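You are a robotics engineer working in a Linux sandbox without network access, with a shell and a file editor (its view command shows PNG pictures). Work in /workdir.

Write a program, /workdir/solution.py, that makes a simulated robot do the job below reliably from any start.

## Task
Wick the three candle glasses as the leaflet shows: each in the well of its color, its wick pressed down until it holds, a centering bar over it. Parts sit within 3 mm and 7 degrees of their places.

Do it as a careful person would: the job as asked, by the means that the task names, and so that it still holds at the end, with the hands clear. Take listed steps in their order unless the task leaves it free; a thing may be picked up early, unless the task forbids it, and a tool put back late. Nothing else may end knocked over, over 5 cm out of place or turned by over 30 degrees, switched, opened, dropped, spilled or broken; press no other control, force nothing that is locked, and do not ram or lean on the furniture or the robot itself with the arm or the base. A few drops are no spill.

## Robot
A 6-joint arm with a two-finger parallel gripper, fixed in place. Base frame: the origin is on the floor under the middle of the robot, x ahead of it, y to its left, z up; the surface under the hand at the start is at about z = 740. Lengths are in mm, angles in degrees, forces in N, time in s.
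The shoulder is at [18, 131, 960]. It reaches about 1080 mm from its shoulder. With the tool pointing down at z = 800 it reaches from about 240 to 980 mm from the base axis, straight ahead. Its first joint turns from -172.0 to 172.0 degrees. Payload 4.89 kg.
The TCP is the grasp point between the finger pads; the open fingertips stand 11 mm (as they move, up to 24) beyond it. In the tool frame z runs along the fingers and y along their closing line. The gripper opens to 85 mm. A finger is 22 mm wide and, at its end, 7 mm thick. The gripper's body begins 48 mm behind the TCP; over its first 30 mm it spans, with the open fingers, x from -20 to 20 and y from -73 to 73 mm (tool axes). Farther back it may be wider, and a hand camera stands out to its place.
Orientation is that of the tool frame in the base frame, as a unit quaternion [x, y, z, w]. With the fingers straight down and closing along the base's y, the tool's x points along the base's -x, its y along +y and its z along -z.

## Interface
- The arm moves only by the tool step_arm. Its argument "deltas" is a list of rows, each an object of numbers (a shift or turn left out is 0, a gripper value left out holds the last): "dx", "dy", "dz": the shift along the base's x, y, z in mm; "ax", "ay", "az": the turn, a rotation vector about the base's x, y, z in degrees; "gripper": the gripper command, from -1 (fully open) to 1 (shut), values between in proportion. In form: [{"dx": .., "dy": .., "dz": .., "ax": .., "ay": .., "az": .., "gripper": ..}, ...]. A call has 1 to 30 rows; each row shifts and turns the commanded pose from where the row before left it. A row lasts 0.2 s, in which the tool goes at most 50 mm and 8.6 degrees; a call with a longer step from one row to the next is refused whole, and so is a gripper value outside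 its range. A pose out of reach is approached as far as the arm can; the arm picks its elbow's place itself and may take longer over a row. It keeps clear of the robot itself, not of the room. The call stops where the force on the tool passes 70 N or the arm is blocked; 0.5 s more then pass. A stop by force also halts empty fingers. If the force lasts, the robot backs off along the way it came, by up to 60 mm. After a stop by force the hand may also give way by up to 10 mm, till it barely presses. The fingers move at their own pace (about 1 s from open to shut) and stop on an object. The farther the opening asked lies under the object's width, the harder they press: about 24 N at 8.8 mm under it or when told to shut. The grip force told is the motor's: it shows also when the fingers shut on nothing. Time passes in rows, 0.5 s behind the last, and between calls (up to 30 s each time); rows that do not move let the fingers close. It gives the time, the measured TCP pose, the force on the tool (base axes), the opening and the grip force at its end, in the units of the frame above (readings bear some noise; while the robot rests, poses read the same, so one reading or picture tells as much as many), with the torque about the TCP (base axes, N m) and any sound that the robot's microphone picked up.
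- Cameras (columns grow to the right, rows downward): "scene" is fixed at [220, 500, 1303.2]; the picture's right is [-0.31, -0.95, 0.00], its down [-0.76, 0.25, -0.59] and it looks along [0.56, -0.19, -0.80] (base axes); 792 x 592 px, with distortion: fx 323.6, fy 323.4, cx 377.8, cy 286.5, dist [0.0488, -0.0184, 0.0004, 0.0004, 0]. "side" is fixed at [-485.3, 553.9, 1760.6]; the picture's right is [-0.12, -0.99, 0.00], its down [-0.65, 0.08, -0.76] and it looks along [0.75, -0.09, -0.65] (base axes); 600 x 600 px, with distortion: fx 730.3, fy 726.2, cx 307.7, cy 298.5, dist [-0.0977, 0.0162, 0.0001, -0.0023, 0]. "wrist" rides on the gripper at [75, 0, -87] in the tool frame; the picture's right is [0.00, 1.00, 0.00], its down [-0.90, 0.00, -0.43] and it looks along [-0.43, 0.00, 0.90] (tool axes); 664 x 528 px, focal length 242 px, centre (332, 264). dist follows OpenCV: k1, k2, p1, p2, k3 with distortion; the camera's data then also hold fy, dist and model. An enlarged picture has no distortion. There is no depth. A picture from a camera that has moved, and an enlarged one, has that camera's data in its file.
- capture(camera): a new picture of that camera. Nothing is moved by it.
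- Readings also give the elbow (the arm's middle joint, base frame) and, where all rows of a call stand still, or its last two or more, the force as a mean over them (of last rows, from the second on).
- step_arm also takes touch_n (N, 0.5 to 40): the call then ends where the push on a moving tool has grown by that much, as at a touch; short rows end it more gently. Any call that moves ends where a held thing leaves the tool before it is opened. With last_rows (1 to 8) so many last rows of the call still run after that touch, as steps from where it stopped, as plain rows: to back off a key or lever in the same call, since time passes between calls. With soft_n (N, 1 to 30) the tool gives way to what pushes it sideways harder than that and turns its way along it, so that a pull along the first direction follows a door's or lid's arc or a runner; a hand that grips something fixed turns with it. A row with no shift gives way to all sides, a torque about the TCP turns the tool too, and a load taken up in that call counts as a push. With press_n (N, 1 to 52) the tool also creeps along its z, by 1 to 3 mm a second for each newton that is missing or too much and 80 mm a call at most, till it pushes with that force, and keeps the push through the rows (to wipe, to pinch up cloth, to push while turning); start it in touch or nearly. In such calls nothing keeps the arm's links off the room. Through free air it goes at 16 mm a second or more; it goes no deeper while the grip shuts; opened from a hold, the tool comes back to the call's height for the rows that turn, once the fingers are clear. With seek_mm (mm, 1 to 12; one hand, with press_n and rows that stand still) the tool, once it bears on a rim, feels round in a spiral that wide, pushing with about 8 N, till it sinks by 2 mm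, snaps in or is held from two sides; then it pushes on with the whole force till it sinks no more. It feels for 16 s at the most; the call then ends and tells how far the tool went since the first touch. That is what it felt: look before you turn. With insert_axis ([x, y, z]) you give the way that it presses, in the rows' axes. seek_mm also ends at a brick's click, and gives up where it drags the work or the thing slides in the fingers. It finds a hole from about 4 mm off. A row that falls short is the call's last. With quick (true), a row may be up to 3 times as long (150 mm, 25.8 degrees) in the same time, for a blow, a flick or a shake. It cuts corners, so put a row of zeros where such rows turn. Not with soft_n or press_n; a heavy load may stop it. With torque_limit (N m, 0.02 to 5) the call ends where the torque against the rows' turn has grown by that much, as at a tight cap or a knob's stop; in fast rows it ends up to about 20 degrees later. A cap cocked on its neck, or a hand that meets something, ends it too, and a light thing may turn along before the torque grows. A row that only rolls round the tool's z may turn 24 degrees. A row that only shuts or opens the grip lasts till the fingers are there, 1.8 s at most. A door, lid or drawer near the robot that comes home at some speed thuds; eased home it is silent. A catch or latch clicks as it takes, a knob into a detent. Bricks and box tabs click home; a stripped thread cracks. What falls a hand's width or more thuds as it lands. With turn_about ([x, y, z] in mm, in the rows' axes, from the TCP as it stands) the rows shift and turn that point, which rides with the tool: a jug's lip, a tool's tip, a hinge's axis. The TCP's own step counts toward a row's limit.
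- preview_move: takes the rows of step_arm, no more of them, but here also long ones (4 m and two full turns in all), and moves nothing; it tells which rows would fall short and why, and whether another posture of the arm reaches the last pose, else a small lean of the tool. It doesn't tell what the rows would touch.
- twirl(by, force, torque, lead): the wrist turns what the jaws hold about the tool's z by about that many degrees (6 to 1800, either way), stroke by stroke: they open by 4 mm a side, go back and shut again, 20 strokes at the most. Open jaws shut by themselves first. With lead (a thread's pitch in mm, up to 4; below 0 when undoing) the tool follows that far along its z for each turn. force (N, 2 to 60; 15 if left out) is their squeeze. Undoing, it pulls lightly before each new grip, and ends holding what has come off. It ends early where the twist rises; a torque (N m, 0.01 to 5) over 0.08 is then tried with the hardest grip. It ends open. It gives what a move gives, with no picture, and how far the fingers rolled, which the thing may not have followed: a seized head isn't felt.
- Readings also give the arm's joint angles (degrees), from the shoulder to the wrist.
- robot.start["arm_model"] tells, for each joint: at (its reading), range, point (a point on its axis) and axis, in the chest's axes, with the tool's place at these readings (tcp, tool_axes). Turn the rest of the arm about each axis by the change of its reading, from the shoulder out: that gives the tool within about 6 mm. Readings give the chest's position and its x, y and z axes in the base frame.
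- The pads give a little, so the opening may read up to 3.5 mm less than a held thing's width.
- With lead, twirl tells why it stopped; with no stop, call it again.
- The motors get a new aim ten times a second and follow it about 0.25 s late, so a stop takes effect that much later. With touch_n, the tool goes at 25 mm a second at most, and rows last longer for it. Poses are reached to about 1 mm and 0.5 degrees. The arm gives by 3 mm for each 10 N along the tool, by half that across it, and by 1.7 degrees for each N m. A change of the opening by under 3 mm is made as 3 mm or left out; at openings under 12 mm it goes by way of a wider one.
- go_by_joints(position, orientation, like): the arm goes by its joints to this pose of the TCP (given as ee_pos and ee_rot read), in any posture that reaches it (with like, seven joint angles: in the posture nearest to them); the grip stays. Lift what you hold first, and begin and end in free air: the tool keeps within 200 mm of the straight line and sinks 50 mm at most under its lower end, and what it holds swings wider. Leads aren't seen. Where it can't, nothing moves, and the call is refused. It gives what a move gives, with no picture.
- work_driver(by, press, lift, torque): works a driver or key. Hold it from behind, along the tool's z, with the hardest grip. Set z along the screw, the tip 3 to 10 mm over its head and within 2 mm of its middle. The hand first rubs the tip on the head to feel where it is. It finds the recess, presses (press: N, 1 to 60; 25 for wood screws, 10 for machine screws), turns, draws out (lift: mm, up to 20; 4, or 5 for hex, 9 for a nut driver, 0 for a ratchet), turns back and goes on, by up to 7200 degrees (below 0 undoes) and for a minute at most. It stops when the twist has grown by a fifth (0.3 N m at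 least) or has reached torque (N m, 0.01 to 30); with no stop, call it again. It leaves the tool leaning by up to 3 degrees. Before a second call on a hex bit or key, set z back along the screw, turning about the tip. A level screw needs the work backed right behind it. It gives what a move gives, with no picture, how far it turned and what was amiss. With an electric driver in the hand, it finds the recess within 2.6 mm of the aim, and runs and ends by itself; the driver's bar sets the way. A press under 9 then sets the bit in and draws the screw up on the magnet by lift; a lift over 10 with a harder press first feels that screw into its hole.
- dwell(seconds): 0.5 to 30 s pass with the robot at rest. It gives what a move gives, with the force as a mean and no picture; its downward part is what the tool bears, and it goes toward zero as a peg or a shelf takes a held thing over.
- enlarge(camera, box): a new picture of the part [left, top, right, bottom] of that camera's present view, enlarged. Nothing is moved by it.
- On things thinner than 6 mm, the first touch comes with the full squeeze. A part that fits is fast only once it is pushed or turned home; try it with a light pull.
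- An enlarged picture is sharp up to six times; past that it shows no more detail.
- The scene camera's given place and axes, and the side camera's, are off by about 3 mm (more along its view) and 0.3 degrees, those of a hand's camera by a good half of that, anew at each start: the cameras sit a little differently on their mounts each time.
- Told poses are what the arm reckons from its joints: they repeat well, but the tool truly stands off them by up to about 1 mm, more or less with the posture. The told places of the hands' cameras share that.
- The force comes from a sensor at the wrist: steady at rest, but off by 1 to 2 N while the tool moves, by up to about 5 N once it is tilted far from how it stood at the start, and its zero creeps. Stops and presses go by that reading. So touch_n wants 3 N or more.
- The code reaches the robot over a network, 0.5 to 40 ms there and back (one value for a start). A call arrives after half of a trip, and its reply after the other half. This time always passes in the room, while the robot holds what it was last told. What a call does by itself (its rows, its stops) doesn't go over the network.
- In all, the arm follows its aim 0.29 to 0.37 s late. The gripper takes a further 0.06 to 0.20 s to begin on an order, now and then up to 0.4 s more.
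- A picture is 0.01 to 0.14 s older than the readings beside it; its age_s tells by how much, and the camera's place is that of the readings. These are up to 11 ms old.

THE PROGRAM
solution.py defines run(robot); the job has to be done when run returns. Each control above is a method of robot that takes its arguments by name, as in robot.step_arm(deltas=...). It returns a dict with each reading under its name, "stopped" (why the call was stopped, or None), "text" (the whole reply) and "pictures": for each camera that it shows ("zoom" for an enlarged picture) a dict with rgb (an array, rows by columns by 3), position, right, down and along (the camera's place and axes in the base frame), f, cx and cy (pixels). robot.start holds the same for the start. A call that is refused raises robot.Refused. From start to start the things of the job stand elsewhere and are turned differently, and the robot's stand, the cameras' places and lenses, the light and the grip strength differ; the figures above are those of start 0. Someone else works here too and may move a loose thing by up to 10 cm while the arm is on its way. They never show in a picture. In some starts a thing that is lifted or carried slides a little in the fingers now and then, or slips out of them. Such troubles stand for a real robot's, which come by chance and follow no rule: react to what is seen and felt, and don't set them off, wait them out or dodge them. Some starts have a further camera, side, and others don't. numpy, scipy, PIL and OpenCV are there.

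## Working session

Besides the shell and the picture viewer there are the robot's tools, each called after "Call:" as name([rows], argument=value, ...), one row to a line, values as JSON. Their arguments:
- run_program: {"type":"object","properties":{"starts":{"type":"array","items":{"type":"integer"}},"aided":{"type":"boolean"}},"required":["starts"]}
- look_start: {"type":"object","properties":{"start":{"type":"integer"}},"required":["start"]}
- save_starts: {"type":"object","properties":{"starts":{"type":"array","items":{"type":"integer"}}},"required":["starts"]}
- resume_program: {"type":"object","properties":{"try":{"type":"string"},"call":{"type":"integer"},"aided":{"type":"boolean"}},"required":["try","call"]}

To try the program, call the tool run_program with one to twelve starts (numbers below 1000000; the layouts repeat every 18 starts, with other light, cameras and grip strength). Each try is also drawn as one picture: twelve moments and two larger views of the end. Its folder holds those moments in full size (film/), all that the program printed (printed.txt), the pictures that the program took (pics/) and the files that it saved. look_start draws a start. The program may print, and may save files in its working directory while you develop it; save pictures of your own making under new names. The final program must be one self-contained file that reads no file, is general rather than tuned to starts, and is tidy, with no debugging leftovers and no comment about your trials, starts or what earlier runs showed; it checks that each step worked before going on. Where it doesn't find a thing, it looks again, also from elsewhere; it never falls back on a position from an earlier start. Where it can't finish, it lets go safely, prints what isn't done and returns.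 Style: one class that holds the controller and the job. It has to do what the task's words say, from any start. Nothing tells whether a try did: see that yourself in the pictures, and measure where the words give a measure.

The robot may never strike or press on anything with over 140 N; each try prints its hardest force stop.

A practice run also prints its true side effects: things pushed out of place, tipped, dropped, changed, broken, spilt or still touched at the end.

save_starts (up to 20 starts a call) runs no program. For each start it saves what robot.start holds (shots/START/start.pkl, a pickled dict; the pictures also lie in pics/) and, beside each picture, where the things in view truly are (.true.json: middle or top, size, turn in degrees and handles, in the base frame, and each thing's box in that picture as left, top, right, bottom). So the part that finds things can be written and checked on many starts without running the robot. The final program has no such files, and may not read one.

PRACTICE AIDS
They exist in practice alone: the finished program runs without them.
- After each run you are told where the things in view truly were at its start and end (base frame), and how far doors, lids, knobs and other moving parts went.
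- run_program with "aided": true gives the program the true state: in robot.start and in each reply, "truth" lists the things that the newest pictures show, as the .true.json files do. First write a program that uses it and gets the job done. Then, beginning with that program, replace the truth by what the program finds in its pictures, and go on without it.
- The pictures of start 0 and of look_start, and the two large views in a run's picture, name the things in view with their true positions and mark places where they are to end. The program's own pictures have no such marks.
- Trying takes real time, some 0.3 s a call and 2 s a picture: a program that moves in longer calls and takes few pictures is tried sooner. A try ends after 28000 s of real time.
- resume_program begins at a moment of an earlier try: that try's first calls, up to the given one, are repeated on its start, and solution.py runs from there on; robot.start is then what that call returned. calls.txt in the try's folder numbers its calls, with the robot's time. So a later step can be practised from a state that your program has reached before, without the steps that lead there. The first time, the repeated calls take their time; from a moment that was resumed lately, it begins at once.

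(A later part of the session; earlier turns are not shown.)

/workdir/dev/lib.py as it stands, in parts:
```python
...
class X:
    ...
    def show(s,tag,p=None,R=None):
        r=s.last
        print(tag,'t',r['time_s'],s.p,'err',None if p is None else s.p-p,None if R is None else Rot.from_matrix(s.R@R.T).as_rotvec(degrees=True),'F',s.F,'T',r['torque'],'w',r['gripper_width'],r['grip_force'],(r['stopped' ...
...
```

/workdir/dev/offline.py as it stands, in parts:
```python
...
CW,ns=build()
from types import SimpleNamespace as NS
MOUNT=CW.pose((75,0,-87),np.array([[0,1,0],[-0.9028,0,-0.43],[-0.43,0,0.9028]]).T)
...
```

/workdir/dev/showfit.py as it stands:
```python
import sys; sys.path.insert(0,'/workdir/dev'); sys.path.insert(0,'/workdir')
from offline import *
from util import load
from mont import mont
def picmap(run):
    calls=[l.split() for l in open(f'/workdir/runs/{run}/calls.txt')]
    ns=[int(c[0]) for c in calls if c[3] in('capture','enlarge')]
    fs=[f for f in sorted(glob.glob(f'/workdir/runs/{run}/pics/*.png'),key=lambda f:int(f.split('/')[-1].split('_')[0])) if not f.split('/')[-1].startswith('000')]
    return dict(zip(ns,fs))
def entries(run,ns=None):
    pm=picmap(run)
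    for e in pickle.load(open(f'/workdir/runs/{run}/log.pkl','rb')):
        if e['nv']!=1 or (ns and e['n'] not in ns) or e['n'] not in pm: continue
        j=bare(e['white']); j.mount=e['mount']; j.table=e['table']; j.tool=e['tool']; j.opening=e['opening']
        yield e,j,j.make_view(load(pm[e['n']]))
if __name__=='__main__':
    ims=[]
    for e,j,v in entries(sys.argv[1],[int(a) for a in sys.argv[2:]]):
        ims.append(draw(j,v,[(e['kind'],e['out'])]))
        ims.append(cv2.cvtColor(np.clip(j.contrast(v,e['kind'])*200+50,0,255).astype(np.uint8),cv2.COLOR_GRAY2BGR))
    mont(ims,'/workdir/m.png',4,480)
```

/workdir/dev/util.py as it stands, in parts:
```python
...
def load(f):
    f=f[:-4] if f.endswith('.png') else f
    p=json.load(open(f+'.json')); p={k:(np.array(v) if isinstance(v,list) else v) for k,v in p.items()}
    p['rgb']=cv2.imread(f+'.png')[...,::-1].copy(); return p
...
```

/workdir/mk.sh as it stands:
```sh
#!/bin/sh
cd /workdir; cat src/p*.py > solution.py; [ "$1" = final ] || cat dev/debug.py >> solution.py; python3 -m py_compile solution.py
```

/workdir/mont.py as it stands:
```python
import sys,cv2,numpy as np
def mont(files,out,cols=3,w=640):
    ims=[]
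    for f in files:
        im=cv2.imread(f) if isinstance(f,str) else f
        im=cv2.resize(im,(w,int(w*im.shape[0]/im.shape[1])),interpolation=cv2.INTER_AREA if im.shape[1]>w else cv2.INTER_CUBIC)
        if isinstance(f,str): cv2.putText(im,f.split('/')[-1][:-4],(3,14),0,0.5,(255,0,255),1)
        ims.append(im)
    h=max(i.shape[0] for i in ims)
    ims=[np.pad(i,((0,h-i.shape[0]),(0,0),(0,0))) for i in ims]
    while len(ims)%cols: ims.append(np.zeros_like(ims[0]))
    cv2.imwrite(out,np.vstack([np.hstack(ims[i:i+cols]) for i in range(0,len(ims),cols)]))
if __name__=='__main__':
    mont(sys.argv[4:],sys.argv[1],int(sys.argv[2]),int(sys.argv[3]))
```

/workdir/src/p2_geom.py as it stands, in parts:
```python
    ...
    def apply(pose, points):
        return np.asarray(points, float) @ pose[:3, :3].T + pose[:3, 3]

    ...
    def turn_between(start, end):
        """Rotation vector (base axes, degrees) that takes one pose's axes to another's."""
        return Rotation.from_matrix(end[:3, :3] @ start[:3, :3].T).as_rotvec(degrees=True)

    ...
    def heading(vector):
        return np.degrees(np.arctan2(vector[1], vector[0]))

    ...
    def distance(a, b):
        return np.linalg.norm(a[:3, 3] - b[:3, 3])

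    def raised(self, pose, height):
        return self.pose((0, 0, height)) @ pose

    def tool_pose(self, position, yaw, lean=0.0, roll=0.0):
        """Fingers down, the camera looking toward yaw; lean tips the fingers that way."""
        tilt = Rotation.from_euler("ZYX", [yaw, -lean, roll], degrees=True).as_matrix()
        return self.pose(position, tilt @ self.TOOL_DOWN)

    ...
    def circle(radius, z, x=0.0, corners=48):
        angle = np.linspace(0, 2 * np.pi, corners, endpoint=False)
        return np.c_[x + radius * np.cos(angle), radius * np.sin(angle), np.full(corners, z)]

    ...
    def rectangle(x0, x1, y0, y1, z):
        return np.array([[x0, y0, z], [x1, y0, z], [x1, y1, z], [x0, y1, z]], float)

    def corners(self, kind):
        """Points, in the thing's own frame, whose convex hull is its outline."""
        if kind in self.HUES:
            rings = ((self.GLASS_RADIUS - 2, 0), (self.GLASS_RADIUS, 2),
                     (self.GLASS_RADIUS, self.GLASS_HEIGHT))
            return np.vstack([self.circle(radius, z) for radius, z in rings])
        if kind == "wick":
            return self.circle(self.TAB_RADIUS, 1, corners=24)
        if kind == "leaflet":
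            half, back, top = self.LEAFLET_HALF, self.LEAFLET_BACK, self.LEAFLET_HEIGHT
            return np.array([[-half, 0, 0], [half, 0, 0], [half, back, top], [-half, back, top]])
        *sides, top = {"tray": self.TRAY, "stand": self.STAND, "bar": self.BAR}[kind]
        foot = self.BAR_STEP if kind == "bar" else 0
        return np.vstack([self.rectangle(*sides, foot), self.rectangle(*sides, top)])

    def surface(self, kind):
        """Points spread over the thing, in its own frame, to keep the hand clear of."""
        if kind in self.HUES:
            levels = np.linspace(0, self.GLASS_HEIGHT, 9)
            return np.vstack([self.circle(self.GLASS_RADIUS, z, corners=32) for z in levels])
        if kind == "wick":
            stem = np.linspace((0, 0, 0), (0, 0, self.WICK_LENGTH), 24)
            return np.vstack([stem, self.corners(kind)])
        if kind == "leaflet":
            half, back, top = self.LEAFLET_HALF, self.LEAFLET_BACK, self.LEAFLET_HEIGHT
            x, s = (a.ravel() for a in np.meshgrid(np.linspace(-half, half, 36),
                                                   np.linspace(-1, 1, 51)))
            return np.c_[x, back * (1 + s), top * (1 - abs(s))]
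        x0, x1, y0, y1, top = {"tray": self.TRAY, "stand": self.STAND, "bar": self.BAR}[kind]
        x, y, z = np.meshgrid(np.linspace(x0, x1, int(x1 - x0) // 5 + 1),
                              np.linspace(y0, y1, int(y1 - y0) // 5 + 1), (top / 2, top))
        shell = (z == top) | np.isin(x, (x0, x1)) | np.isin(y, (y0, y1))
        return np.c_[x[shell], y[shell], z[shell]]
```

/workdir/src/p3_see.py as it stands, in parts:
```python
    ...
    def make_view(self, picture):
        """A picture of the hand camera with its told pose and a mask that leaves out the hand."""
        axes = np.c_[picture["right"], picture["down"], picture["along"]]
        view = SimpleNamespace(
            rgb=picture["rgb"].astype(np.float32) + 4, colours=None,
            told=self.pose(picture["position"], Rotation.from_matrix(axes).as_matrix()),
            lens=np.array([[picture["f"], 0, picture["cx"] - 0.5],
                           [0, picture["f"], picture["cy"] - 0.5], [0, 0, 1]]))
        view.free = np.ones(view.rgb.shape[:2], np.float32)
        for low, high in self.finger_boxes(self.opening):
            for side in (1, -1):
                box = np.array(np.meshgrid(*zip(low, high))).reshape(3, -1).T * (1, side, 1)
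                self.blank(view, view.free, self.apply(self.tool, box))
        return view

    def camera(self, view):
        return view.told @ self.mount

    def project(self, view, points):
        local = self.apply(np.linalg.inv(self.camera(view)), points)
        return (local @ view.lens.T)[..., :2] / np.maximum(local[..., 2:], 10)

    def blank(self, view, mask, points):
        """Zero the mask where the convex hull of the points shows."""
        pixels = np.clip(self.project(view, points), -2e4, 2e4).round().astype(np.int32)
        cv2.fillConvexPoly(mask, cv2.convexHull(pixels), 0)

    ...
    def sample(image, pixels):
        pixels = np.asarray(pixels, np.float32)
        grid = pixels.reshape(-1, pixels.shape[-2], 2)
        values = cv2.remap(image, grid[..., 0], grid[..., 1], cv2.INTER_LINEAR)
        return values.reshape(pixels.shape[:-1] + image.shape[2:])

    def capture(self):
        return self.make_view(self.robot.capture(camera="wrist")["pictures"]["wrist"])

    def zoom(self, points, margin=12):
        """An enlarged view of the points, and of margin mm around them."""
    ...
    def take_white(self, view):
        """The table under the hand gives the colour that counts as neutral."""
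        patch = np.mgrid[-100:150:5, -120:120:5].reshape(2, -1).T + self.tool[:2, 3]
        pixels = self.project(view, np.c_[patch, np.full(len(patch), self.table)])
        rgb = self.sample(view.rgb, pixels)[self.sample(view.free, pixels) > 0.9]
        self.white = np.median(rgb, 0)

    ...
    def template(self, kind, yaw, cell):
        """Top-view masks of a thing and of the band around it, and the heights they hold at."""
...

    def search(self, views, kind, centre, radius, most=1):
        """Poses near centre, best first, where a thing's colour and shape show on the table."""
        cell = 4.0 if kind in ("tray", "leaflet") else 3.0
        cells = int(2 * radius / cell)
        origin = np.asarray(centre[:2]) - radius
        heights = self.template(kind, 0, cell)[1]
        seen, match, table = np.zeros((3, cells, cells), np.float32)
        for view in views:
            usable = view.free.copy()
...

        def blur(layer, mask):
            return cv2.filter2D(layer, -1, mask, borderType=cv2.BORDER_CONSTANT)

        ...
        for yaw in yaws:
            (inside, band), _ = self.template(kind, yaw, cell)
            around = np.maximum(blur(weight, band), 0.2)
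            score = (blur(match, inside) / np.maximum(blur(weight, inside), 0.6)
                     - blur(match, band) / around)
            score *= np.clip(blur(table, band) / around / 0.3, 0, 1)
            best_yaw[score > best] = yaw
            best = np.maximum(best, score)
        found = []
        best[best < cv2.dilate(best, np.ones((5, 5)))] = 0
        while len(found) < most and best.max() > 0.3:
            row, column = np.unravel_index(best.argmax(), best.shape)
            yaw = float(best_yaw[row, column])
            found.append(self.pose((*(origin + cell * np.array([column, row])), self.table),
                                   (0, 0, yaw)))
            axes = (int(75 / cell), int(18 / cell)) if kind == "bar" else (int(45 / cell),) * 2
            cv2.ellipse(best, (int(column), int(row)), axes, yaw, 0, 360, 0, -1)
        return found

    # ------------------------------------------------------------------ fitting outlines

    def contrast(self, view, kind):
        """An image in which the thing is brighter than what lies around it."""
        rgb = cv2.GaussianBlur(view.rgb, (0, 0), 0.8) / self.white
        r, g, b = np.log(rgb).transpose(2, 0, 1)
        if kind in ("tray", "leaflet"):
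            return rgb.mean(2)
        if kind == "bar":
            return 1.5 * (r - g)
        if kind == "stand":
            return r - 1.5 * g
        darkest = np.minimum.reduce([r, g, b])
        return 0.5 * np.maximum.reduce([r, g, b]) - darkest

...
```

Call:
resume_program(try="009_start6", call=201)

```text
start 6: the program ran to its end; ended at 310 s after 2 calls; force stops 0; side effects: votive bar is still touched; picture: runs/010_start6/film.png
truly, at the start (base frame, mm): yellow candle glass middle [298.0, 900.0, 773.0], turned 18.0 degrees; green candle glass middle [521.0, 641.0, 773.0], turned -135.0 degrees; blue candle glass middle [383.0, 732.0, 773.0], turned -77.0 degrees; centering bar middle [358.0, 538.0, 747.0], turned 112.0 degrees; centering bar middle [786.0, 313.0, 747.0], turned -20.0 degrees; centering bar middle [384.0, 352.0, 747.0], turned -13.0 degrees; candle wick middle [672.0, 512.0, 801.0], turned -66.0 degrees; candle wick middle [697.0, 457.0, 801.0], turned -66.0 degrees; candle wick middle [721.0, 402.0, 801.0], turned -66.0 degrees
truly, at the end (base frame, mm): yellow candle glass middle [445.0, 587.0, 781.0], turned -13.0 degrees; green candle glass middle [517.0, 516.0, 781.0], turned -163.0 degrees; blue candle glass middle [587.0, 445.0, 781.0], turned -133.0 degrees; centering bar middle [358.0, 538.0, 747.0], turned 112.0 degrees; centering bar middle [445.0, 585.0, 863.0], turned 135.0 degrees; centering bar middle [384.0, 352.0, 747.0], turned -13.0 degrees; candle wick middle [445.0, 587.0, 810.0], turned -41.0 degrees; candle wick middle [516.0, 516.0, 810.0], turned -57.0 degrees; candle wick middle [587.0, 445.0, 810.0], turned -54.0 degrees; wicking leaflet middle [699.0, 704.0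, 873.0], turned -45.0 degrees; wick stand middle [697.0, 457.0, 749.0], turned -66.0 degrees
time_s: 307.4
ee_pos: [443.4, 587.8, 888.7]
ee_rot: [0.925, -0.38, 0.001, 0.0]
ft_force: [0.2, 0.6, 0.5]
mean force: [0.28, 0.79, 0.5]
torque: [-0.04, 0.0, -0.02]
gripper_width: 18.0
grip_force: 45.1
joint angles: [45.9, 34.5, 0.0, 82.8, 117.3, 90.1, -89.4]
elbow: [222.0, 178.0, 1310.1]
joints allow a turn about the tool's z of: [260.0, -80.0]
chest position: [0.0, -0.1, 959.9]
chest axes: [[1.0, 0.0, 0.0], [0.0, 1.0, 0.0], [0.0, 0.0, 1.0]]
time_s: 308.6
ee_pos: [443.5, 587.7, 886.7]
ee_rot: [0.925, -0.38, 0.001, 0.0]
ft_force: [0.3, 0.7, 0.3]
mean force: [0.42, 0.61, 0.45]
torque: [-0.07, 0.02, -0.01]
gripper_width: 18.0
grip_force: 44.8
joint angles: [45.9, 34.6, 0.0, 83.0, 117.5, 90.1, -89.4]
elbow: [223.3, 178.1, 1310.1]
joints allow a turn about the tool's z of: [260.0, -80.0]
chest position: [0.0, -0.1, 959.9]
chest axes: [[1.0, 0.0, 0.0], [0.0, 1.0, 0.0], [0.0, 0.0, 1.0]]
time_s: 309.9
ee_pos: [443.3, 587.5, 885.7]
ee_rot: [0.925, -0.38, 0.001, 0.0]
ft_force: [0.4, 0.7, 0.4]
mean force: [0.37, 0.67, 0.39]
torque: [-0.06, 0.05, -0.01]
gripper_width: 18.0
grip_force: 45.1
joint angles: [45.9, 34.7, 0.0, 83.0, 117.7, 90.1, -89.4]
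elbow: [223.3, 178.1, 1310.1]
joints allow a turn about the tool's z of: [260.0, -80.0]
chest position: [0.0, -0.1, 959.9]
chest axes: [[1.0, 0.0, 0.0], [0.0, 1.0, 0.0], [0.0, 0.0, 1.0]]
```

```bash
cd /workdir && cat > solution.py <<'E'
import numpy as np
def run(robot):
    def tr(tag):
        r=robot.capture(camera='wrist')
        print(tag,[(t['centre'],t['tilt'],t['yaw']) for t in r['truth'] if 'green' in t['name']])
    tr('start')
    for i in range(8):
        r=robot.step_arm(deltas=[{'dy':-10.,'dx':-1.}]*3)
        print(r['time_s'],r['ee_pos'],r['gripper_width'],r['grip_force'],r['ft_force'],r['stopped'],[l for l in r['text'].split('\n') if 'heard' in l]); tr(i)
        if r['stopped']: break
    for i in range(3):
        robot.dwell(seconds=1); tr('w')
E
```

```text
(no output)
```

Call:
resume_program(try="009_start1", call=68, aided=true)

```text
start 1: the program ran to its end; ended at 130 s after 23 calls; force stops 0; side effects: votive green is still touched; picture: runs/011_start1/film.png
truly, at the start (base frame, mm): yellow candle glass middle [337.0, 737.0, 773.0], turned -48.0 degrees; green candle glass middle [401.0, 848.0, 773.0], turned -152.0 degrees; blue candle glass middle [581.0, 634.0, 773.0], turned 145.0 degrees; centering bar middle [604.0, 287.0, 747.0], turned 135.0 degrees; centering bar middle [453.0, 479.0, 747.0], turned 109.0 degrees; centering bar middle [726.0, 513.0, 747.0], turned 150.0 degrees; candle wick middle [775.0, 382.0, 801.0], turned -45.0 degrees; candle wick middle [817.0, 340.0, 801.0], turned -45.0 degrees; candle wick middle [860.0, 298.0, 801.0], turned -45.0 degrees; wick stand middle [817.0, 340.0, 749.0], turned -45.0 degrees
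truly, at the end (base frame, mm): yellow candle glass middle [481.0, 622.0, 781.0], turned -63.0 degrees; green candle glass middle [375.0, 613.0, 774.0], turned -150.0 degrees; blue candle glass middle [581.0, 634.0, 773.0], turned 145.0 degrees; centering bar middle [604.0, 287.0, 747.0], turned 135.0 degrees; centering bar middle [453.0, 479.0, 747.0], turned 109.0 degrees; centering bar middle [726.0, 513.0, 747.0], turned 150.0 degrees; candle wick middle [775.0, 382.0, 801.0], turned -45.0 degrees; candle wick middle [817.0, 340.0, 801.0], turned -45.0 degrees; candle wick middle [860.0, 298.0, 801.0], turned -45.0 degrees; wicking leaflet middle [771.0, 714.0, 873.0], turned -45.0 degrees
start [([401.0, 848.0, 798.0], 0, -152.0)]
116.7 [398.3, 817.9, 821.2] 53.5 38.4 [0.3, -0.1, -1.1] None []
0 [([399.0, 819.0, 798.0], 0, -152.0)]
118.0 [395.4, 787.0, 821.4] 53.5 39.2 [0.5, 0.1, -1.1] None []
1 [([397.0, 790.0, 773.0], 0, -151.0)]
119.3 [392.3, 757.4, 821.4] 53.5 40.1 [0.4, 0.9, 1.7] None []
2 [([394.0, 760.0, 773.0], 0, -151.0)]
120.5 [389.0, 727.8, 821.2] 53.5 39.2 [0.3, 1.6, 2.8] None []
3 [([391.0, 731.0, 773.0], 0, -151.0)]
121.8 [386.4, 697.7, 821.3] 53.5 39.9 [0.2, 1.8, 2.5] None []
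4 [([388.0, 701.0, 773.0], 0, -151.0)]
123.1 [383.2, 667.6, 821.4] 53.5 39.4 [0.0, 1.2, 2.3] None []
5 [([385.0, 671.0, 773.0], 0, -151.0)]
124.4 [379.9, 637.8, 821.3] 53.5 39.0 [-0.2, 1.5, 2.4] None []
6 [([382.0, 641.0, 773.0], 0, -151.0)]
125.7 [374.0, 609.6, 821.7] 53.5 38.6 [-8.2, 4.7, 3.7] None []
7 [([375.0, 613.0, 774.0], 2, -150.0)]
w [([375.0, 613.0, 774.0], 2, -150.0)]
w [([375.0, 613.0, 774.0], 2, -150.0)]
w [([375.0, 613.0, 774.0], 2, -150.0)]
```

```bash
cd /workdir && rm -f m.png && A=$(ls runs/009_start2/pics/*_wrist.png | sed -n '6,9p') && B=$(ls runs/009_start8/pics/*_wrist.png | sed -n '6,8p;$p') && python3 mont.py m.png 4 490 $A $B && python3 - <<'E'
import pickle,numpy as np
np.set_printoptions(precision=1,suppress=True)
for r in ('009_start2','009_start8'):
    for e in pickle.load(open(f'/workdir/runs/{r}/log.pkl','rb')):
        if e['kind'] in (('yellow',) if r[-1]=='2' else ('stand',)): print(r,e['n'],e['kind'],e['nv'],e['out'][:2,3],'%.2f'%e['q'])
E
```

```text
009_start2 9 yellow 3 [198.8 339.2] 0.20
009_start2 26 yellow 3 [197.8 335.8] 0.50
009_start2 28 yellow 1 [207.  300.2] 0.17
009_start2 30 yellow 1 [197.8 335.8] 0.00
009_start2 32 yellow 1 [208.4 299.5] 0.21
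009_start2 34 yellow 1 [197.8 335.8] 0.00
009_start2 36 yellow 1 [207.5 301.3] 0.08
009_start2 38 yellow 1 [197.8 335.8] 0.00
009_start2 40 yellow 1 [207.8 299.1] 0.28
009_start2 42 yellow 1 [197.8 335.8] 0.00
009_start2 44 yellow 1 [206.4 302.5] 0.37
009_start2 46 yellow 1 [197.8 335.8] 0.00
009_start8 9 stand 3 [785.7 242.7] 0.65
009_start8 26 stand 3 [786.7 245.5] 0.68
009_start8 28 stand 1 [708.4 296.2] 0.20
009_start8 84 stand 1 [ 36.5 354.8] 0.87
009_start8 88 stand 1 [ 42.7 349.1] 0.78
009_start8 117 stand 1 [ 55.8 324.1] 0.22
```

View /workdir/m.png

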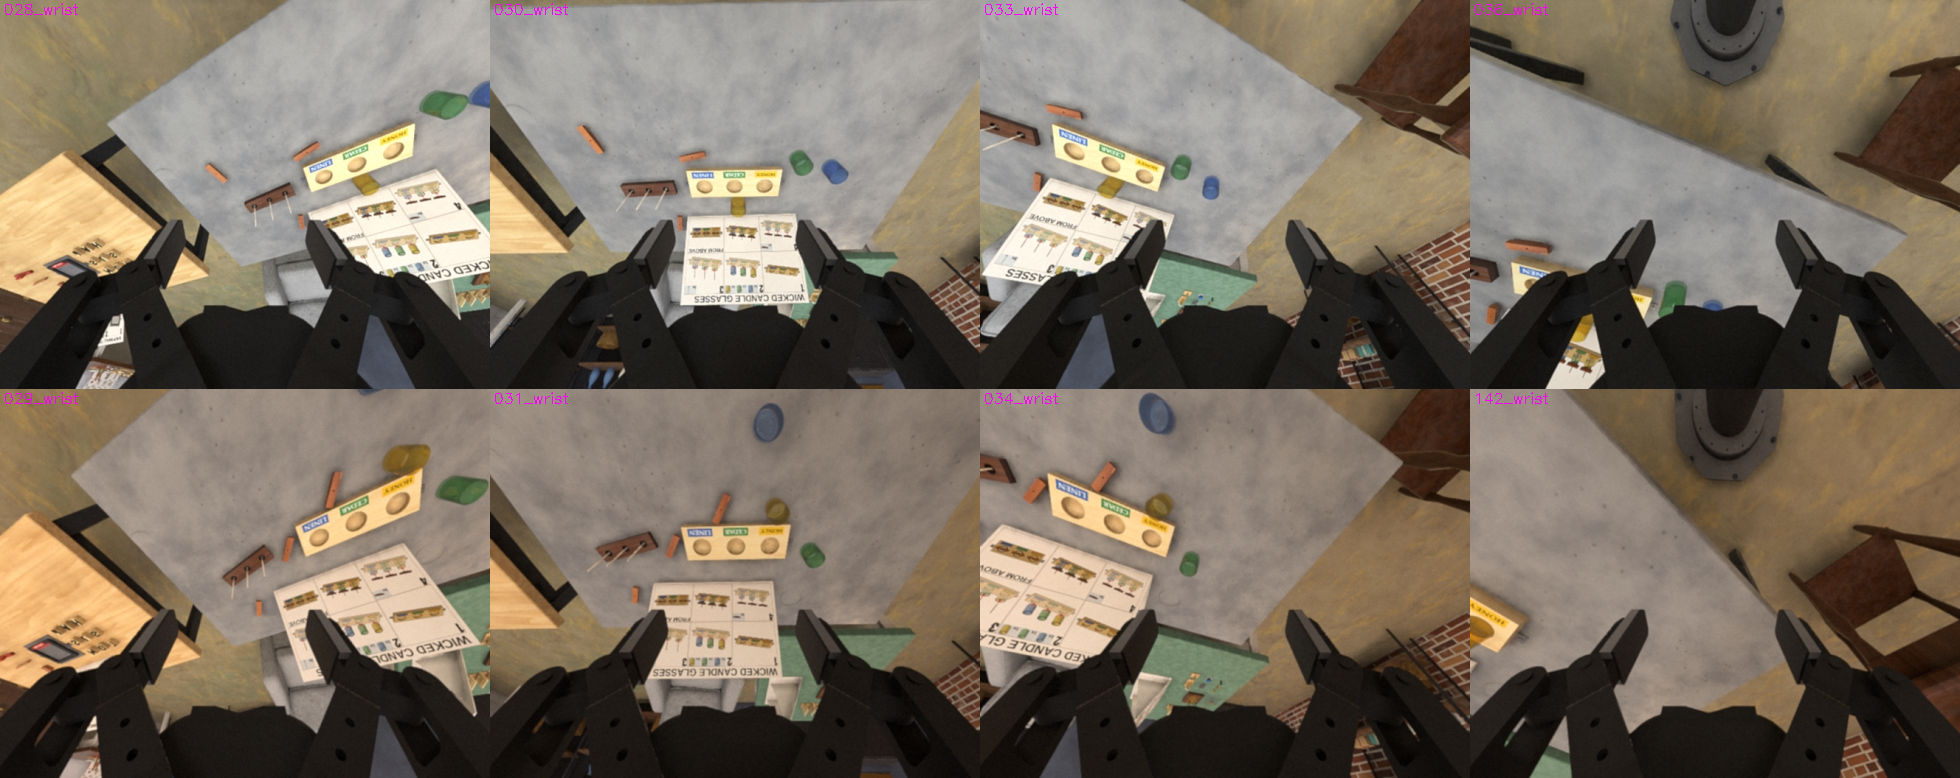

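```bash
cd /workdir && cp -r src src_v1 && cat > src/p0_head.py <<'E'
"""Wick three candle glasses: glasses into their wells, wicks pressed home, centering bars on top.

Everything is found with the hand camera, which is first calibrated on the tray. Poses are 4 x 4
matrices in the base frame (mm). A thing's origin is the middle of its foot, with z along its
upright axis and x along its length.
"""
from types import SimpleNamespace

import cv2
import numpy as np
from scipy.optimize import least_squares
from scipy.spatial.transform import Rotation


class CandleWicker:
    """The arm's controller, its eyes and the job. A step that fails raises RuntimeError."""

    # Hue of each glass and of its label, in degrees, with the table's grey as white.
    HUES = {"yellow": 51, "green": 128, "blue": -143}

    # Sizes of the parts.
    TRAY = (-150, 150, -62, 42, 22)  # x from, x to, y from, y to, height; wells lie on y = 0
    WELL_X, WELL_RADIUS, WELL_FLOOR = (-100, 0, 100), 27.6, 8
    LABEL = (-35, 35, -58, -34)
    GLASS_RADIUS, GLASS_HEIGHT, GLASS_FLOOR, GLASS_WALL = 27, 66, 6, 2
    STAND = (-90, 90, -25, 25, 18)
    SOCKET_X, SOCKET_FLOOR = (-60, 0, 60), 6
    WICK_LENGTH, WICK_WIDTH, TAB_RADIUS = 111, 3, 10
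    BAR = (-40, 40, -9, 9, 14)
    BAR_STEP, BAR_HOLE = 4, 2.3
    LEAFLET_HALF, LEAFLET_BACK, LEAFLET_HEIGHT = 210, 125, 268

    # The hand.
    FULL_OPENING = 85
    TOOL_DOWN = np.diag([-1.0, 1.0, -1.0])
    HAND_BOXES = np.array([[(-24, -77, -82), (24, 77, -45)],  # palm (tool frame)
                           [(-44, -66, -150), (44, 66, -68)],  # gripper body
                           [(30, -29, -134), (112, 29, -68)],  # camera
                           [(-52, -52, -240), (52, 52, -136)]], float)  # flange
    JOINT_RADIUS = 58

    # Heights: of a carried thing over the table, and of the hand over a grasp when it looks.
    CARRY_HEIGHT, HOVER = 30, 60

    def __init__(self, robot):
        self.robot = robot
        self.sounds = []
        self.note(robot.start)
        self.aim = self.tool.copy()
        self.read_arm(robot.start)
        self.table = 740.0
        self.table_outline = None
        self.mount = np.eye(4)
        self.things = []
        self.held = None
        self.wells = {}
        first = self.make_view(robot.start["pictures"]["wrist"])
        self.told_mount = np.linalg.inv(self.tool) @ first.told
        self.lens = first.lens
        self.picture_size = np.array(first.rgb.shape[1::-1])
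        self.take_white(first)

E
cat > src/p1_job.py <<'E'
    # ------------------------------------------------------------------ the job

    def run(self):
        steps = [(part, colour) for part in ("glass", "wick", "bar") for colour in self.HUES]
        try:
            self.find_layout()
            while steps:
                self.install(*steps[0])
                steps.pop(0)
        except (RuntimeError, self.robot.Refused) as trouble:
            left = ", ".join(f"{colour} {part}" for part, colour in steps)
            print(f"Stopped: {trouble}. Not done: {left}.")
        else:
            print("All three glasses are wicked.")
        self.withdraw()

    def install(self, part, colour):
        """Put one part in its place at the well of this colour, starting afresh after a mishap."""
        kind = colour if part == "glass" else part
        height, put = {"glass": (0, self.put_glass), "wick": (self.GLASS_FLOOR, self.put_wick),
                       "bar": (self.GLASS_HEIGHT - self.BAR_STEP, self.put_bar)}[part]
        seat = self.raised(self.wells[colour], height)
        for _ in range(8):
            try:
                thing = self.pick(self.locate(kind))
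                put(seat)
                thing.placed = True
                return
            except RuntimeError as trouble:
                print(f"{colour} {part}: {trouble}")
                self.let_go()
        raise RuntimeError(f"the {colour} {part} could not be put in place")

    def put_glass(self, seat):
        depth = self.TRAY[4] - self.WELL_FLOOR
        self.insert(seat, depth + 8, push=7, slack=depth - 6)
        self.check_seated(self.release(seat))

    def put_wick(self, seat):
        self.insert(seat, self.GLASS_HEIGHT - self.GLASS_FLOOR + 8, push=3, slack=4)
        self.press_down(self.raised(self.tool, -28), 36)
        snapped = "snap" in self.sounds
        self.release(seat)
        if not snapped:
            raise RuntimeError("the wick did not snap home")

    def put_bar(self, seat):
        wick_top = self.GLASS_FLOOR + self.WICK_LENGTH
        self.insert(seat, wick_top - self.GLASS_HEIGHT + self.BAR_STEP + 8, push=5, slack=2.5)
        self.check_seated(self.release(seat))

    def insert(self, seat, hover, push, slack):
        """Lower the held thing from hover mm over its seat until it bears within slack mm of it."""
        for offset in ((0, 0), (0, 0), (2, 0), (-2, 0), (0, 2), (0, -2)):
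            goal = self.carry(seat @ self.pose((*offset, 0)), hover)
            self.sounds.clear()
            self.press_down(self.raised(goal, -4), push)
            if self.tool[2, 3] - goal[2, 3] < slack:
                return
            self.move(self.raised(goal, hover))
        raise RuntimeError("it does not go down into its place")

    def check_seated(self, thing):
        view = self.zoom(self.apply(thing.pose, self.corners(thing.kind)))

        def vary(start, values):
            return start @ self.pose(values[:3], (0, 0, values[3]))

        pose, share = self.fit([view], thing.kind, thing.pose, vary, (2, 2, 2, 3), (2, 1.5, 1), True)
        if share < 0.45 or self.distance(pose, thing.pose) > 3:
            raise RuntimeError("it does not show in its place")

    # ------------------------------------------------------------------ handling

    def pick(self, thing):
        grasp = self.plan_grasp(thing)
        self.travel(self.raised(grasp.tool, self.HOVER), grasp.opening)
        before = thing.pose
        self.measure(thing.stand or thing)
        if self.distance(before, thing.pose) > 4:
            raise RuntimeError("it has moved")
        tool = thing.pose @ np.linalg.inv(before) @ grasp.tool
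        self.settle(self.raised(tool, self.HOVER - 5))
        if not self.move(tool, touch_n=5):
            raise RuntimeError("the fingers met something")
        self.settle(tool)
        self.grip(0)
        if abs(self.opening - grasp.width) > min(3.5, grasp.width / 2):
            raise RuntimeError("the fingers did not close on it")
        thing.hold = np.linalg.inv(self.tool) @ thing.pose
        thing.hold[1, 3] = 0
        thing.stand, thing.width = None, self.opening
        self.forget(thing)
        self.held = thing
        self.move(self.raised(tool, self.CARRY_HEIGHT))
        self.check_hold()
        return thing

    def check_hold(self):
        """Make sure that the thing is still held, and see how. Gives how far its foot has slid."""
        thing = self.held
        if self.opening < thing.width - min(5, thing.width / 2):
            thing.pose = self.tool @ thing.hold
            thing.pose[2, 3] = self.table
            self.things.append(thing)
            self.held = None
            raise RuntimeError("it slipped out of the fingers")
        before = thing.hold
        thing.hold = self.find_hold(thing)
        return self.distance(before, thing.hold)

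    def carry(self, seat, hover):
        """Bring the held thing to hover mm over a seat. Gives the tool's pose that would seat it."""
        for _ in range(6):
            goal = self.plan_placing(seat)
            for leg in self.route(self.raised(goal, hover)):
                arrived = self.move(*leg, touch_n=4)
                if self.check_hold() > 3 or not arrived:
                    break
            else:
                goal = self.plan_placing(seat, like=goal)
                self.settle(self.raised(goal, hover - 2))
                return goal
        raise RuntimeError("it could not be carried to its place")

    def release(self, pose):
        """Open the fingers round the held thing, which then rests at pose, and rise clear of it."""
        thing, self.held = self.held, None
        self.move(self.pose((0, 0, max(self.tool[2, 3] - self.aim[2, 3], 0))) @ self.aim)
        self.grip(self.opening + 11)
        thing.pose = pose
        self.things.append(thing)
        self.move(self.raised(self.aim, 80))
        return thing

    def let_go(self):
        """Set down whatever is held, and raise the open hand."""
        if self.held:
            self.press_down(self.raised(self.tool, self.table - (self.tool @ self.held.hold)[2, 3] - 4), 4)
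            self.release(self.tool @ self.held.hold)
        elif self.tool[2, 3] < self.table + 170:
            self.grip(self.opening + 11)
        self.move(self.raised(self.aim, max(self.table + 170 - self.aim[2, 3], 0)))

    def withdraw(self):
        self.move(self.raised(self.aim, max(self.table + 260 - self.aim[2, 3], 0)))

    # ------------------------------------------------------------------ where things are

    def all_of(self, kind):
        return [thing for thing in self.things if thing.kind == kind]

    def add(self, kind, pose, stand=None):
        self.things.append(SimpleNamespace(kind=kind, pose=pose, placed=False, stand=stand))
        thing = self.things[-1]
        if kind == "stand":
            for x in self.SOCKET_X:
                self.add("wick", pose @ self.pose((x, 0, self.SOCKET_FLOOR)), thing)
        return thing

    def forget(self, thing):
        self.things = [other for other in self.things if other is not thing]

    def shift(self, thing, pose):
        """Note a thing's new pose. The stand takes its wicks along."""
        if thing.kind in ("stand", "bar") and pose[:3, 0] @ thing.pose[:3, 0] < 0:
            pose = pose @ self.pose(turn=(0, 0, 180))
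        for wick in self.things:
            if wick.stand is thing:
                wick.pose = pose @ np.linalg.inv(thing.pose) @ wick.pose
        thing.pose = pose

    def overview(self, azimuth, radius=540):
        """A view over the table from high up, in this direction from the arm's base."""
        toward = np.array([np.cos(np.radians(azimuth)), np.sin(np.radians(azimuth))])
        self.travel(self.tool_pose((*(self.base + radius * toward), self.table + 440), azimuth, 12),
                    self.FULL_OPENING)
        return self.capture()

    def survey(self, spread=26, radius=540):
        middle = self.heading(self.tray.pose[:2, 3] - self.base)
        return [self.overview(middle + turn, radius) for turn in (-spread, 0, spread)]

    def find_layout(self):
        self.find_tray()
        views = self.survey()
        self.outline_table(views)
        self.find_leaflet(views)
        self.update(views, self.tray.pose, 650)
        views += self.calibrate()
        self.read_labels(views[-2:])
        self.update(views, self.tray.pose, 650)

    def find_tray(self):
        start = self.heading(self.tool[:2, 3] - self.base)
        self.move(self.raised(self.tool, max(self.table + 400 - self.tool[2, 3], 0)))
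        for turn in (0, 25, -25, 50, -50, 75, -75):
            view = self.overview(start + turn)
            for _, pose in self.search([view], "tray", self.tool, 650):
                pose, share = self.fit_on_table([view], "tray", pose, (12, 8, 5, 3, 2))
                if share > 0.4:
                    self.tray = self.add("tray", pose)
                    return
        raise RuntimeError("the tray was not found")

    def find_leaflet(self, views):
        fits = [self.fit_on_table(views, "leaflet", pose, (16, 10, 6, 3))
                for _, pose in self.search(views, "leaflet", self.tray.pose, 600)]
        if fits:
            self.add("leaflet", max(fits, key=lambda fit: fit[1])[0])

    def calibrate(self):
        """Find the camera's true mounting and the tray's pose from close views from several sides.

        Gives two wide views taken on the way.
        """
        top = self.apply(self.tray.pose, self.rectangle(*self.TRAY))
        across = self.heading(self.tray.pose[:, 1])
        close, wide = [], []
        for turn, lean in ((0, 25), (75, 0), (0, 0), (-75, 0), (-160, -15)):
            self.travel(self.viewpoint(top.mean(0), 270, across + turn, lean))
            close.append(self.zoom(top))
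            if abs(turn) == 75:
                wide.append(self.capture())

        def vary(start, values):
            self.mount = self.pose(values[4:7], values[7:])
            return start @ self.pose(values[:3], (0, 0, values[3]))

        spreads = (10, 10, 3, 10, 3, 3, 5, 0.3, 0.3, 0.3)
        pose, share = self.fit(close, "tray", self.tray.pose, vary, spreads, (8, 5, 3, 1.5, 1, 1))
        if share < 0.6:
            raise RuntimeError("the tray could not be measured")
        self.tray.pose, self.table = pose, pose[2, 3]
        return wide

    def read_labels(self, views):
        """Give each well the colour of its label."""
        x0, x1, y0, y1 = self.LABEL
        patch = np.mgrid[x0 + 3:x1 - 2:2, y0 + 2:y1 - 1:2, self.TRAY[4]:self.TRAY[4] + 1]

        def match(x, colour):
            label = self.apply(self.tray.pose, patch.reshape(3, -1).T + (x, 0, 0))
            return sum(self.sample(self.colours(view)[colour], self.project(view, label)).mean()
                       for view in views)

        order = max(permutations(self.WELL_X), key=lambda xs: sum(map(match, xs, self.HUES)))
        if sorted(map(match, order, self.HUES))[1] < 0.3:
            raise RuntimeError("the labels of the wells could not be told apart")
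        for colour, x in zip(self.HUES, order):
            self.wells[colour] = self.tray.pose @ self.pose((x, 0, self.WELL_FLOOR))

    def update(self, views, centre, radius):
        """Bring the loose things near centre up to date. Gives those that the views show."""
        shown = []
        for kind in ("stand", *self.HUES, "bar"):
            known = [thing for thing in self.all_of(kind) if not thing.placed]
            count = (len(self.WELL_X) if kind == "bar" else 1) - len(self.all_of(kind)) + len(known)
            if not count:
                continue
            found = []
            for score, pose in self.search(views, kind, centre, radius, count + 2):
                pose, share = self.fit_on_table(views, kind, pose, (10, 6, 3, 2))
                if share > 0.4:
                    found.append((score * share, pose))
            found = [pose for _, pose in sorted(found, key=lambda item: -item[0])[:count]]
            found.sort(key=lambda pose: min((self.distance(pose, t.pose) for t in known), default=0))
            for pose in found:
                old = min(known, key=lambda thing: self.distance(pose, thing.pose), default=None)
                room = len(self.all_of(kind)) < (len(self.WELL_X) if kind == "bar" else 1)
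                if old is None or (room and self.distance(pose, old.pose) > 20):
                    shown.append(self.add(kind, pose))
                elif len(views) > 1 or self.distance(pose, old.pose) < 150:
                    self.shift(old, pose)
                    known = [thing for thing in known if thing is not old]
                    shown.append(old)
        return shown

    def locate(self, kind):
        """A loose thing of this kind, just seen from close by."""
        for turn, spread, radius in ((0, 26, 540), (70, 16, 680), (-70, 40, 600), (140, 30, 460)):
            views = []
            loose = [thing for thing in self.all_of(kind) if not thing.placed]
            if loose:
                pose = min(loose, key=lambda thing: self.distance(thing.pose, self.tray.pose)).pose
                yaw = self.heading(pose[:2, 3] - self.base) + turn
                self.travel(self.viewpoint(pose[:3, 3], 300, yaw), self.FULL_OPENING)
                views.append(self.capture())
                shown = self.update(views, pose, 250)
                loose = [thing for thing in self.all_of(kind)
                         if any((thing.stand or thing) is other for other in shown)]
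                if loose:
                    return min(loose, key=lambda thing: self.distance(thing.pose, pose))
            self.update(views + self.survey(spread, radius), self.tray.pose, 650)
        raise RuntimeError("it was not found")

    def measure(self, thing):
        """Take a thing's exact pose from an enlarged view."""
        view = self.zoom(self.apply(thing.pose, self.corners(thing.kind)))
        pose, _ = self.fit_on_table([view], thing.kind, thing.pose, (6, 3))
        pose, share = self.fit_on_table([view], thing.kind, pose, (1.5, 1), thing.kind == "bar")
        if share < 0.5:
            raise RuntimeError("it is not where it was")
        self.shift(thing, pose)

E
python3 - <<'E'
p='/workdir/src/p0_head.py'; s=open(p).read()
s=s.replace("from types import","from itertools import permutations\nfrom types import"); open(p,'w').write(s)

p='/workdir/src/p2_geom.py'; s=open(p).read()
s=s.replace('''    def tool_pose(self''','''    def turned(self, pose, turn):
        """The pose turned about its own origin by a rotation vector in the base axes."""
        return self.pose(pose[:3, 3], self.pose(turn=turn)[:3, :3] @ pose[:3, :3])

    def tool_pose(self''')
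s=s.replace('''            return self.circle(self.TAB_RADIUS, 1, corners=24)
''','''            return np.vstack([self.circle(self.TAB_RADIUS, 0, corners=24), (0, 0, self.WICK_LENGTH)])
''')
s=s.replace('''            levels = np.linspace(0, self.GLASS_HEIGHT, 9)
            return np.vstack([self.circle(self.GLASS_RADIUS, z, corners=32) for z in levels])''','''            levels = np.linspace(0, self.GLASS_HEIGHT, 7)
            return np.vstack([self.circle(self.GLASS_RADIUS, z, corners=24) for z in levels])''')
s=s.replace('''np.linspace((0, 0, 0), (0, 0, self.WICK_LENGTH), 24)''','''np.linspace((0, 0, 0), (0, 0, self.WICK_LENGTH), 16)''')
s=s.replace('''np.linspace(-half, half, 36),
                                                   np.linspace(-1, 1, 51)))''','''np.linspace(-half, half, 25),
                                                   np.linspace(-1, 1, 41)))''')
a=s.index("        x, y, z = np.meshgrid(np.linspace(x0, x1"); 
s=s[:a]+'''        x, y, z = np.meshgrid(np.linspace(x0, x1, int(x1 - x0) // 8 + 1),
                              np.linspace(y0, y1, int(y1 - y0) // 8 + 1), (0, top))
        shell = (z == top) | (kind == "bar")
        return np.c_[x[shell], y[shell], z[shell]]

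'''
open(p,'w').write(s)

p='/workdir/src/p3_see.py'; s=open(p).read()
s=s.replace('''        for low, high in self.finger_boxes(self.opening):
            for side in (1, -1):
                box = np.array(np.meshgrid(*zip(low, high))).reshape(3, -1).T * (1, side, 1)
                self.blank(view, view.free, self.apply(self.tool, box))
''','''        for low, high in (*self.finger_boxes(self.opening), ((-20, -73, -78), (20, 73, -48))):
            box = np.array(np.meshgrid(*zip(low, high))).reshape(3, -1).T
            self.blank(view, view.free, self.apply(self.tool, box))
''')
a=s.index("    def search(self"); b=s.index("        def blur(layer")
s=s[:a]+'''    def top_view(self, view, image, height, origin, cell, cells):
        """An image of the view laid on a square grid at this height over the table."""
        plane = np.array([[cell, 0, origin[0]], [0, cell, origin[1]],
                          [0, 0, self.table + height], [0, 0, 1]])
        warp = view.lens @ np.linalg.inv(self.camera(view))[:3] @ plane
        flat = cv2.warpPerspective(image, warp, (cells, cells),
                                   flags=cv2.INTER_LINEAR | cv2.WARP_INVERSE_MAP)
        flat[np.tensordot(warp[2, 1::-1], np.indices((cells, cells)), 1) < -warp[2, 2]] = 0
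        return flat.transpose(2, 0, 1)

    def outline_table(self, views):
        """The table is the hull of the largest patch that has its grey in all views."""
        cell, cells = 8.0, 170
        origin = self.tray.pose[:2, 3] - cell * cells / 2
        seen, grey = sum(
            self.top_view(view, np.dstack([view.free, view.free * self.colours(view)["table"]]),
                          0, origin, cell, cells) for view in views)
        mask = cv2.morphologyEx((grey > 0.7 * seen).astype(np.uint8), cv2.MORPH_OPEN, np.ones((5, 5)))
        patches, _ = cv2.findContours(mask, cv2.RETR_EXTERNAL, cv2.CHAIN_APPROX_SIMPLE)
        if patches:
            hull = cv2.convexHull(max(patches, key=cv2.contourArea))
            self.table_outline = (origin + cell * hull).astype(np.float32)

    def inside_table(self, point):
        """How far a point lies within the table's edge."""
        if self.table_outline is None:
            return np.inf
        return cv2.pointPolygonTest(self.table_outline, (float(point[0]), float(point[1])), True)

    def search(self, views, kind, centre, radius, most=2):
        """Scores and poses near centre where a thing's colour and shape show on the table."""
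        cell = 4.0 if kind in ("tray", "leaflet") else 3.0
        cells = int(2 * radius / cell)
        origin = centre[:2, 3] - radius
        heights = self.template(kind, 0, cell)[1]
        total = np.zeros((3, cells, cells), np.float32)
        for view in views:
            usable = view.free.copy()
            for thing in self.things:
                if thing.placed or thing.kind in ("tray", "leaflet"):
                    self.blank(view, usable, self.apply(thing.pose, self.corners(thing.kind)))
            colours = self.colours(view)
            layers = np.dstack([usable, usable * colours[kind], usable * colours["table"]])
            for height in heights:
                total += self.top_view(view, layers, height, origin, cell, cells) / len(heights)
        seen, match, table = total
        weight = np.minimum(seen, 1)
        match, table = (layer * weight / np.maximum(seen, 1e-3) for layer in (match, table))

'''+s[b:]
a=s.index("        found = []\n        best[best <"); b=s.index("    # ------------------------------------------------------------------ fitting outlines")
s=s[:a]+'''        found = []
        best[best < cv2.dilate(best, np.ones((5, 5)))] = 0
        while len(found) < most and best.max() > 0.3:
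            row, column = np.unravel_index(best.argmax(), best.shape)
            yaw, place = float(best_yaw[row, column]), origin + cell * np.array([column, row])
            if self.inside_table(place) > 0 or kind == "leaflet":
                found.append((best.max(), self.pose((*place, self.table), (0, 0, yaw))))
            axes = (int(75 / cell), int(18 / cell)) if kind == "bar" else (int(45 / cell),) * 2
            cv2.ellipse(best, (int(column), int(row)), axes, yaw, 0, 360, 0, -1)
        return found

'''+s[b:]
a=s.index("    def contrast(self")
s=s[:a]+'''    def contrast(self, view, kind, fine=False):
        """An image in which the thing is brighter than its surroundings; if fine, all colours."""
        rgb = cv2.GaussianBlur(view.rgb, (0, 0), 0.8) / self.white
        r, g, b = np.log(rgb).transpose(2, 0, 1)
        if fine:
            return np.dstack([(r + g + b) / 6, r - g, 0.7 * (g - b)])
        if kind in ("tray", "leaflet"):
            return rgb.mean(2)
        if kind == "bar":
            return 1.5 * (r - g)
        if kind == "stand":
            return r - 1.5 * g
        darkest = np.minimum.reduce([r, g, b])
        return 0.5 * np.maximum.reduce([r, g, b]) - darkest

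    def outlines(self, view, kind, pose, fine=False):
        """Closed lines on the thing, in its own frame, with its bright side always on one hand.

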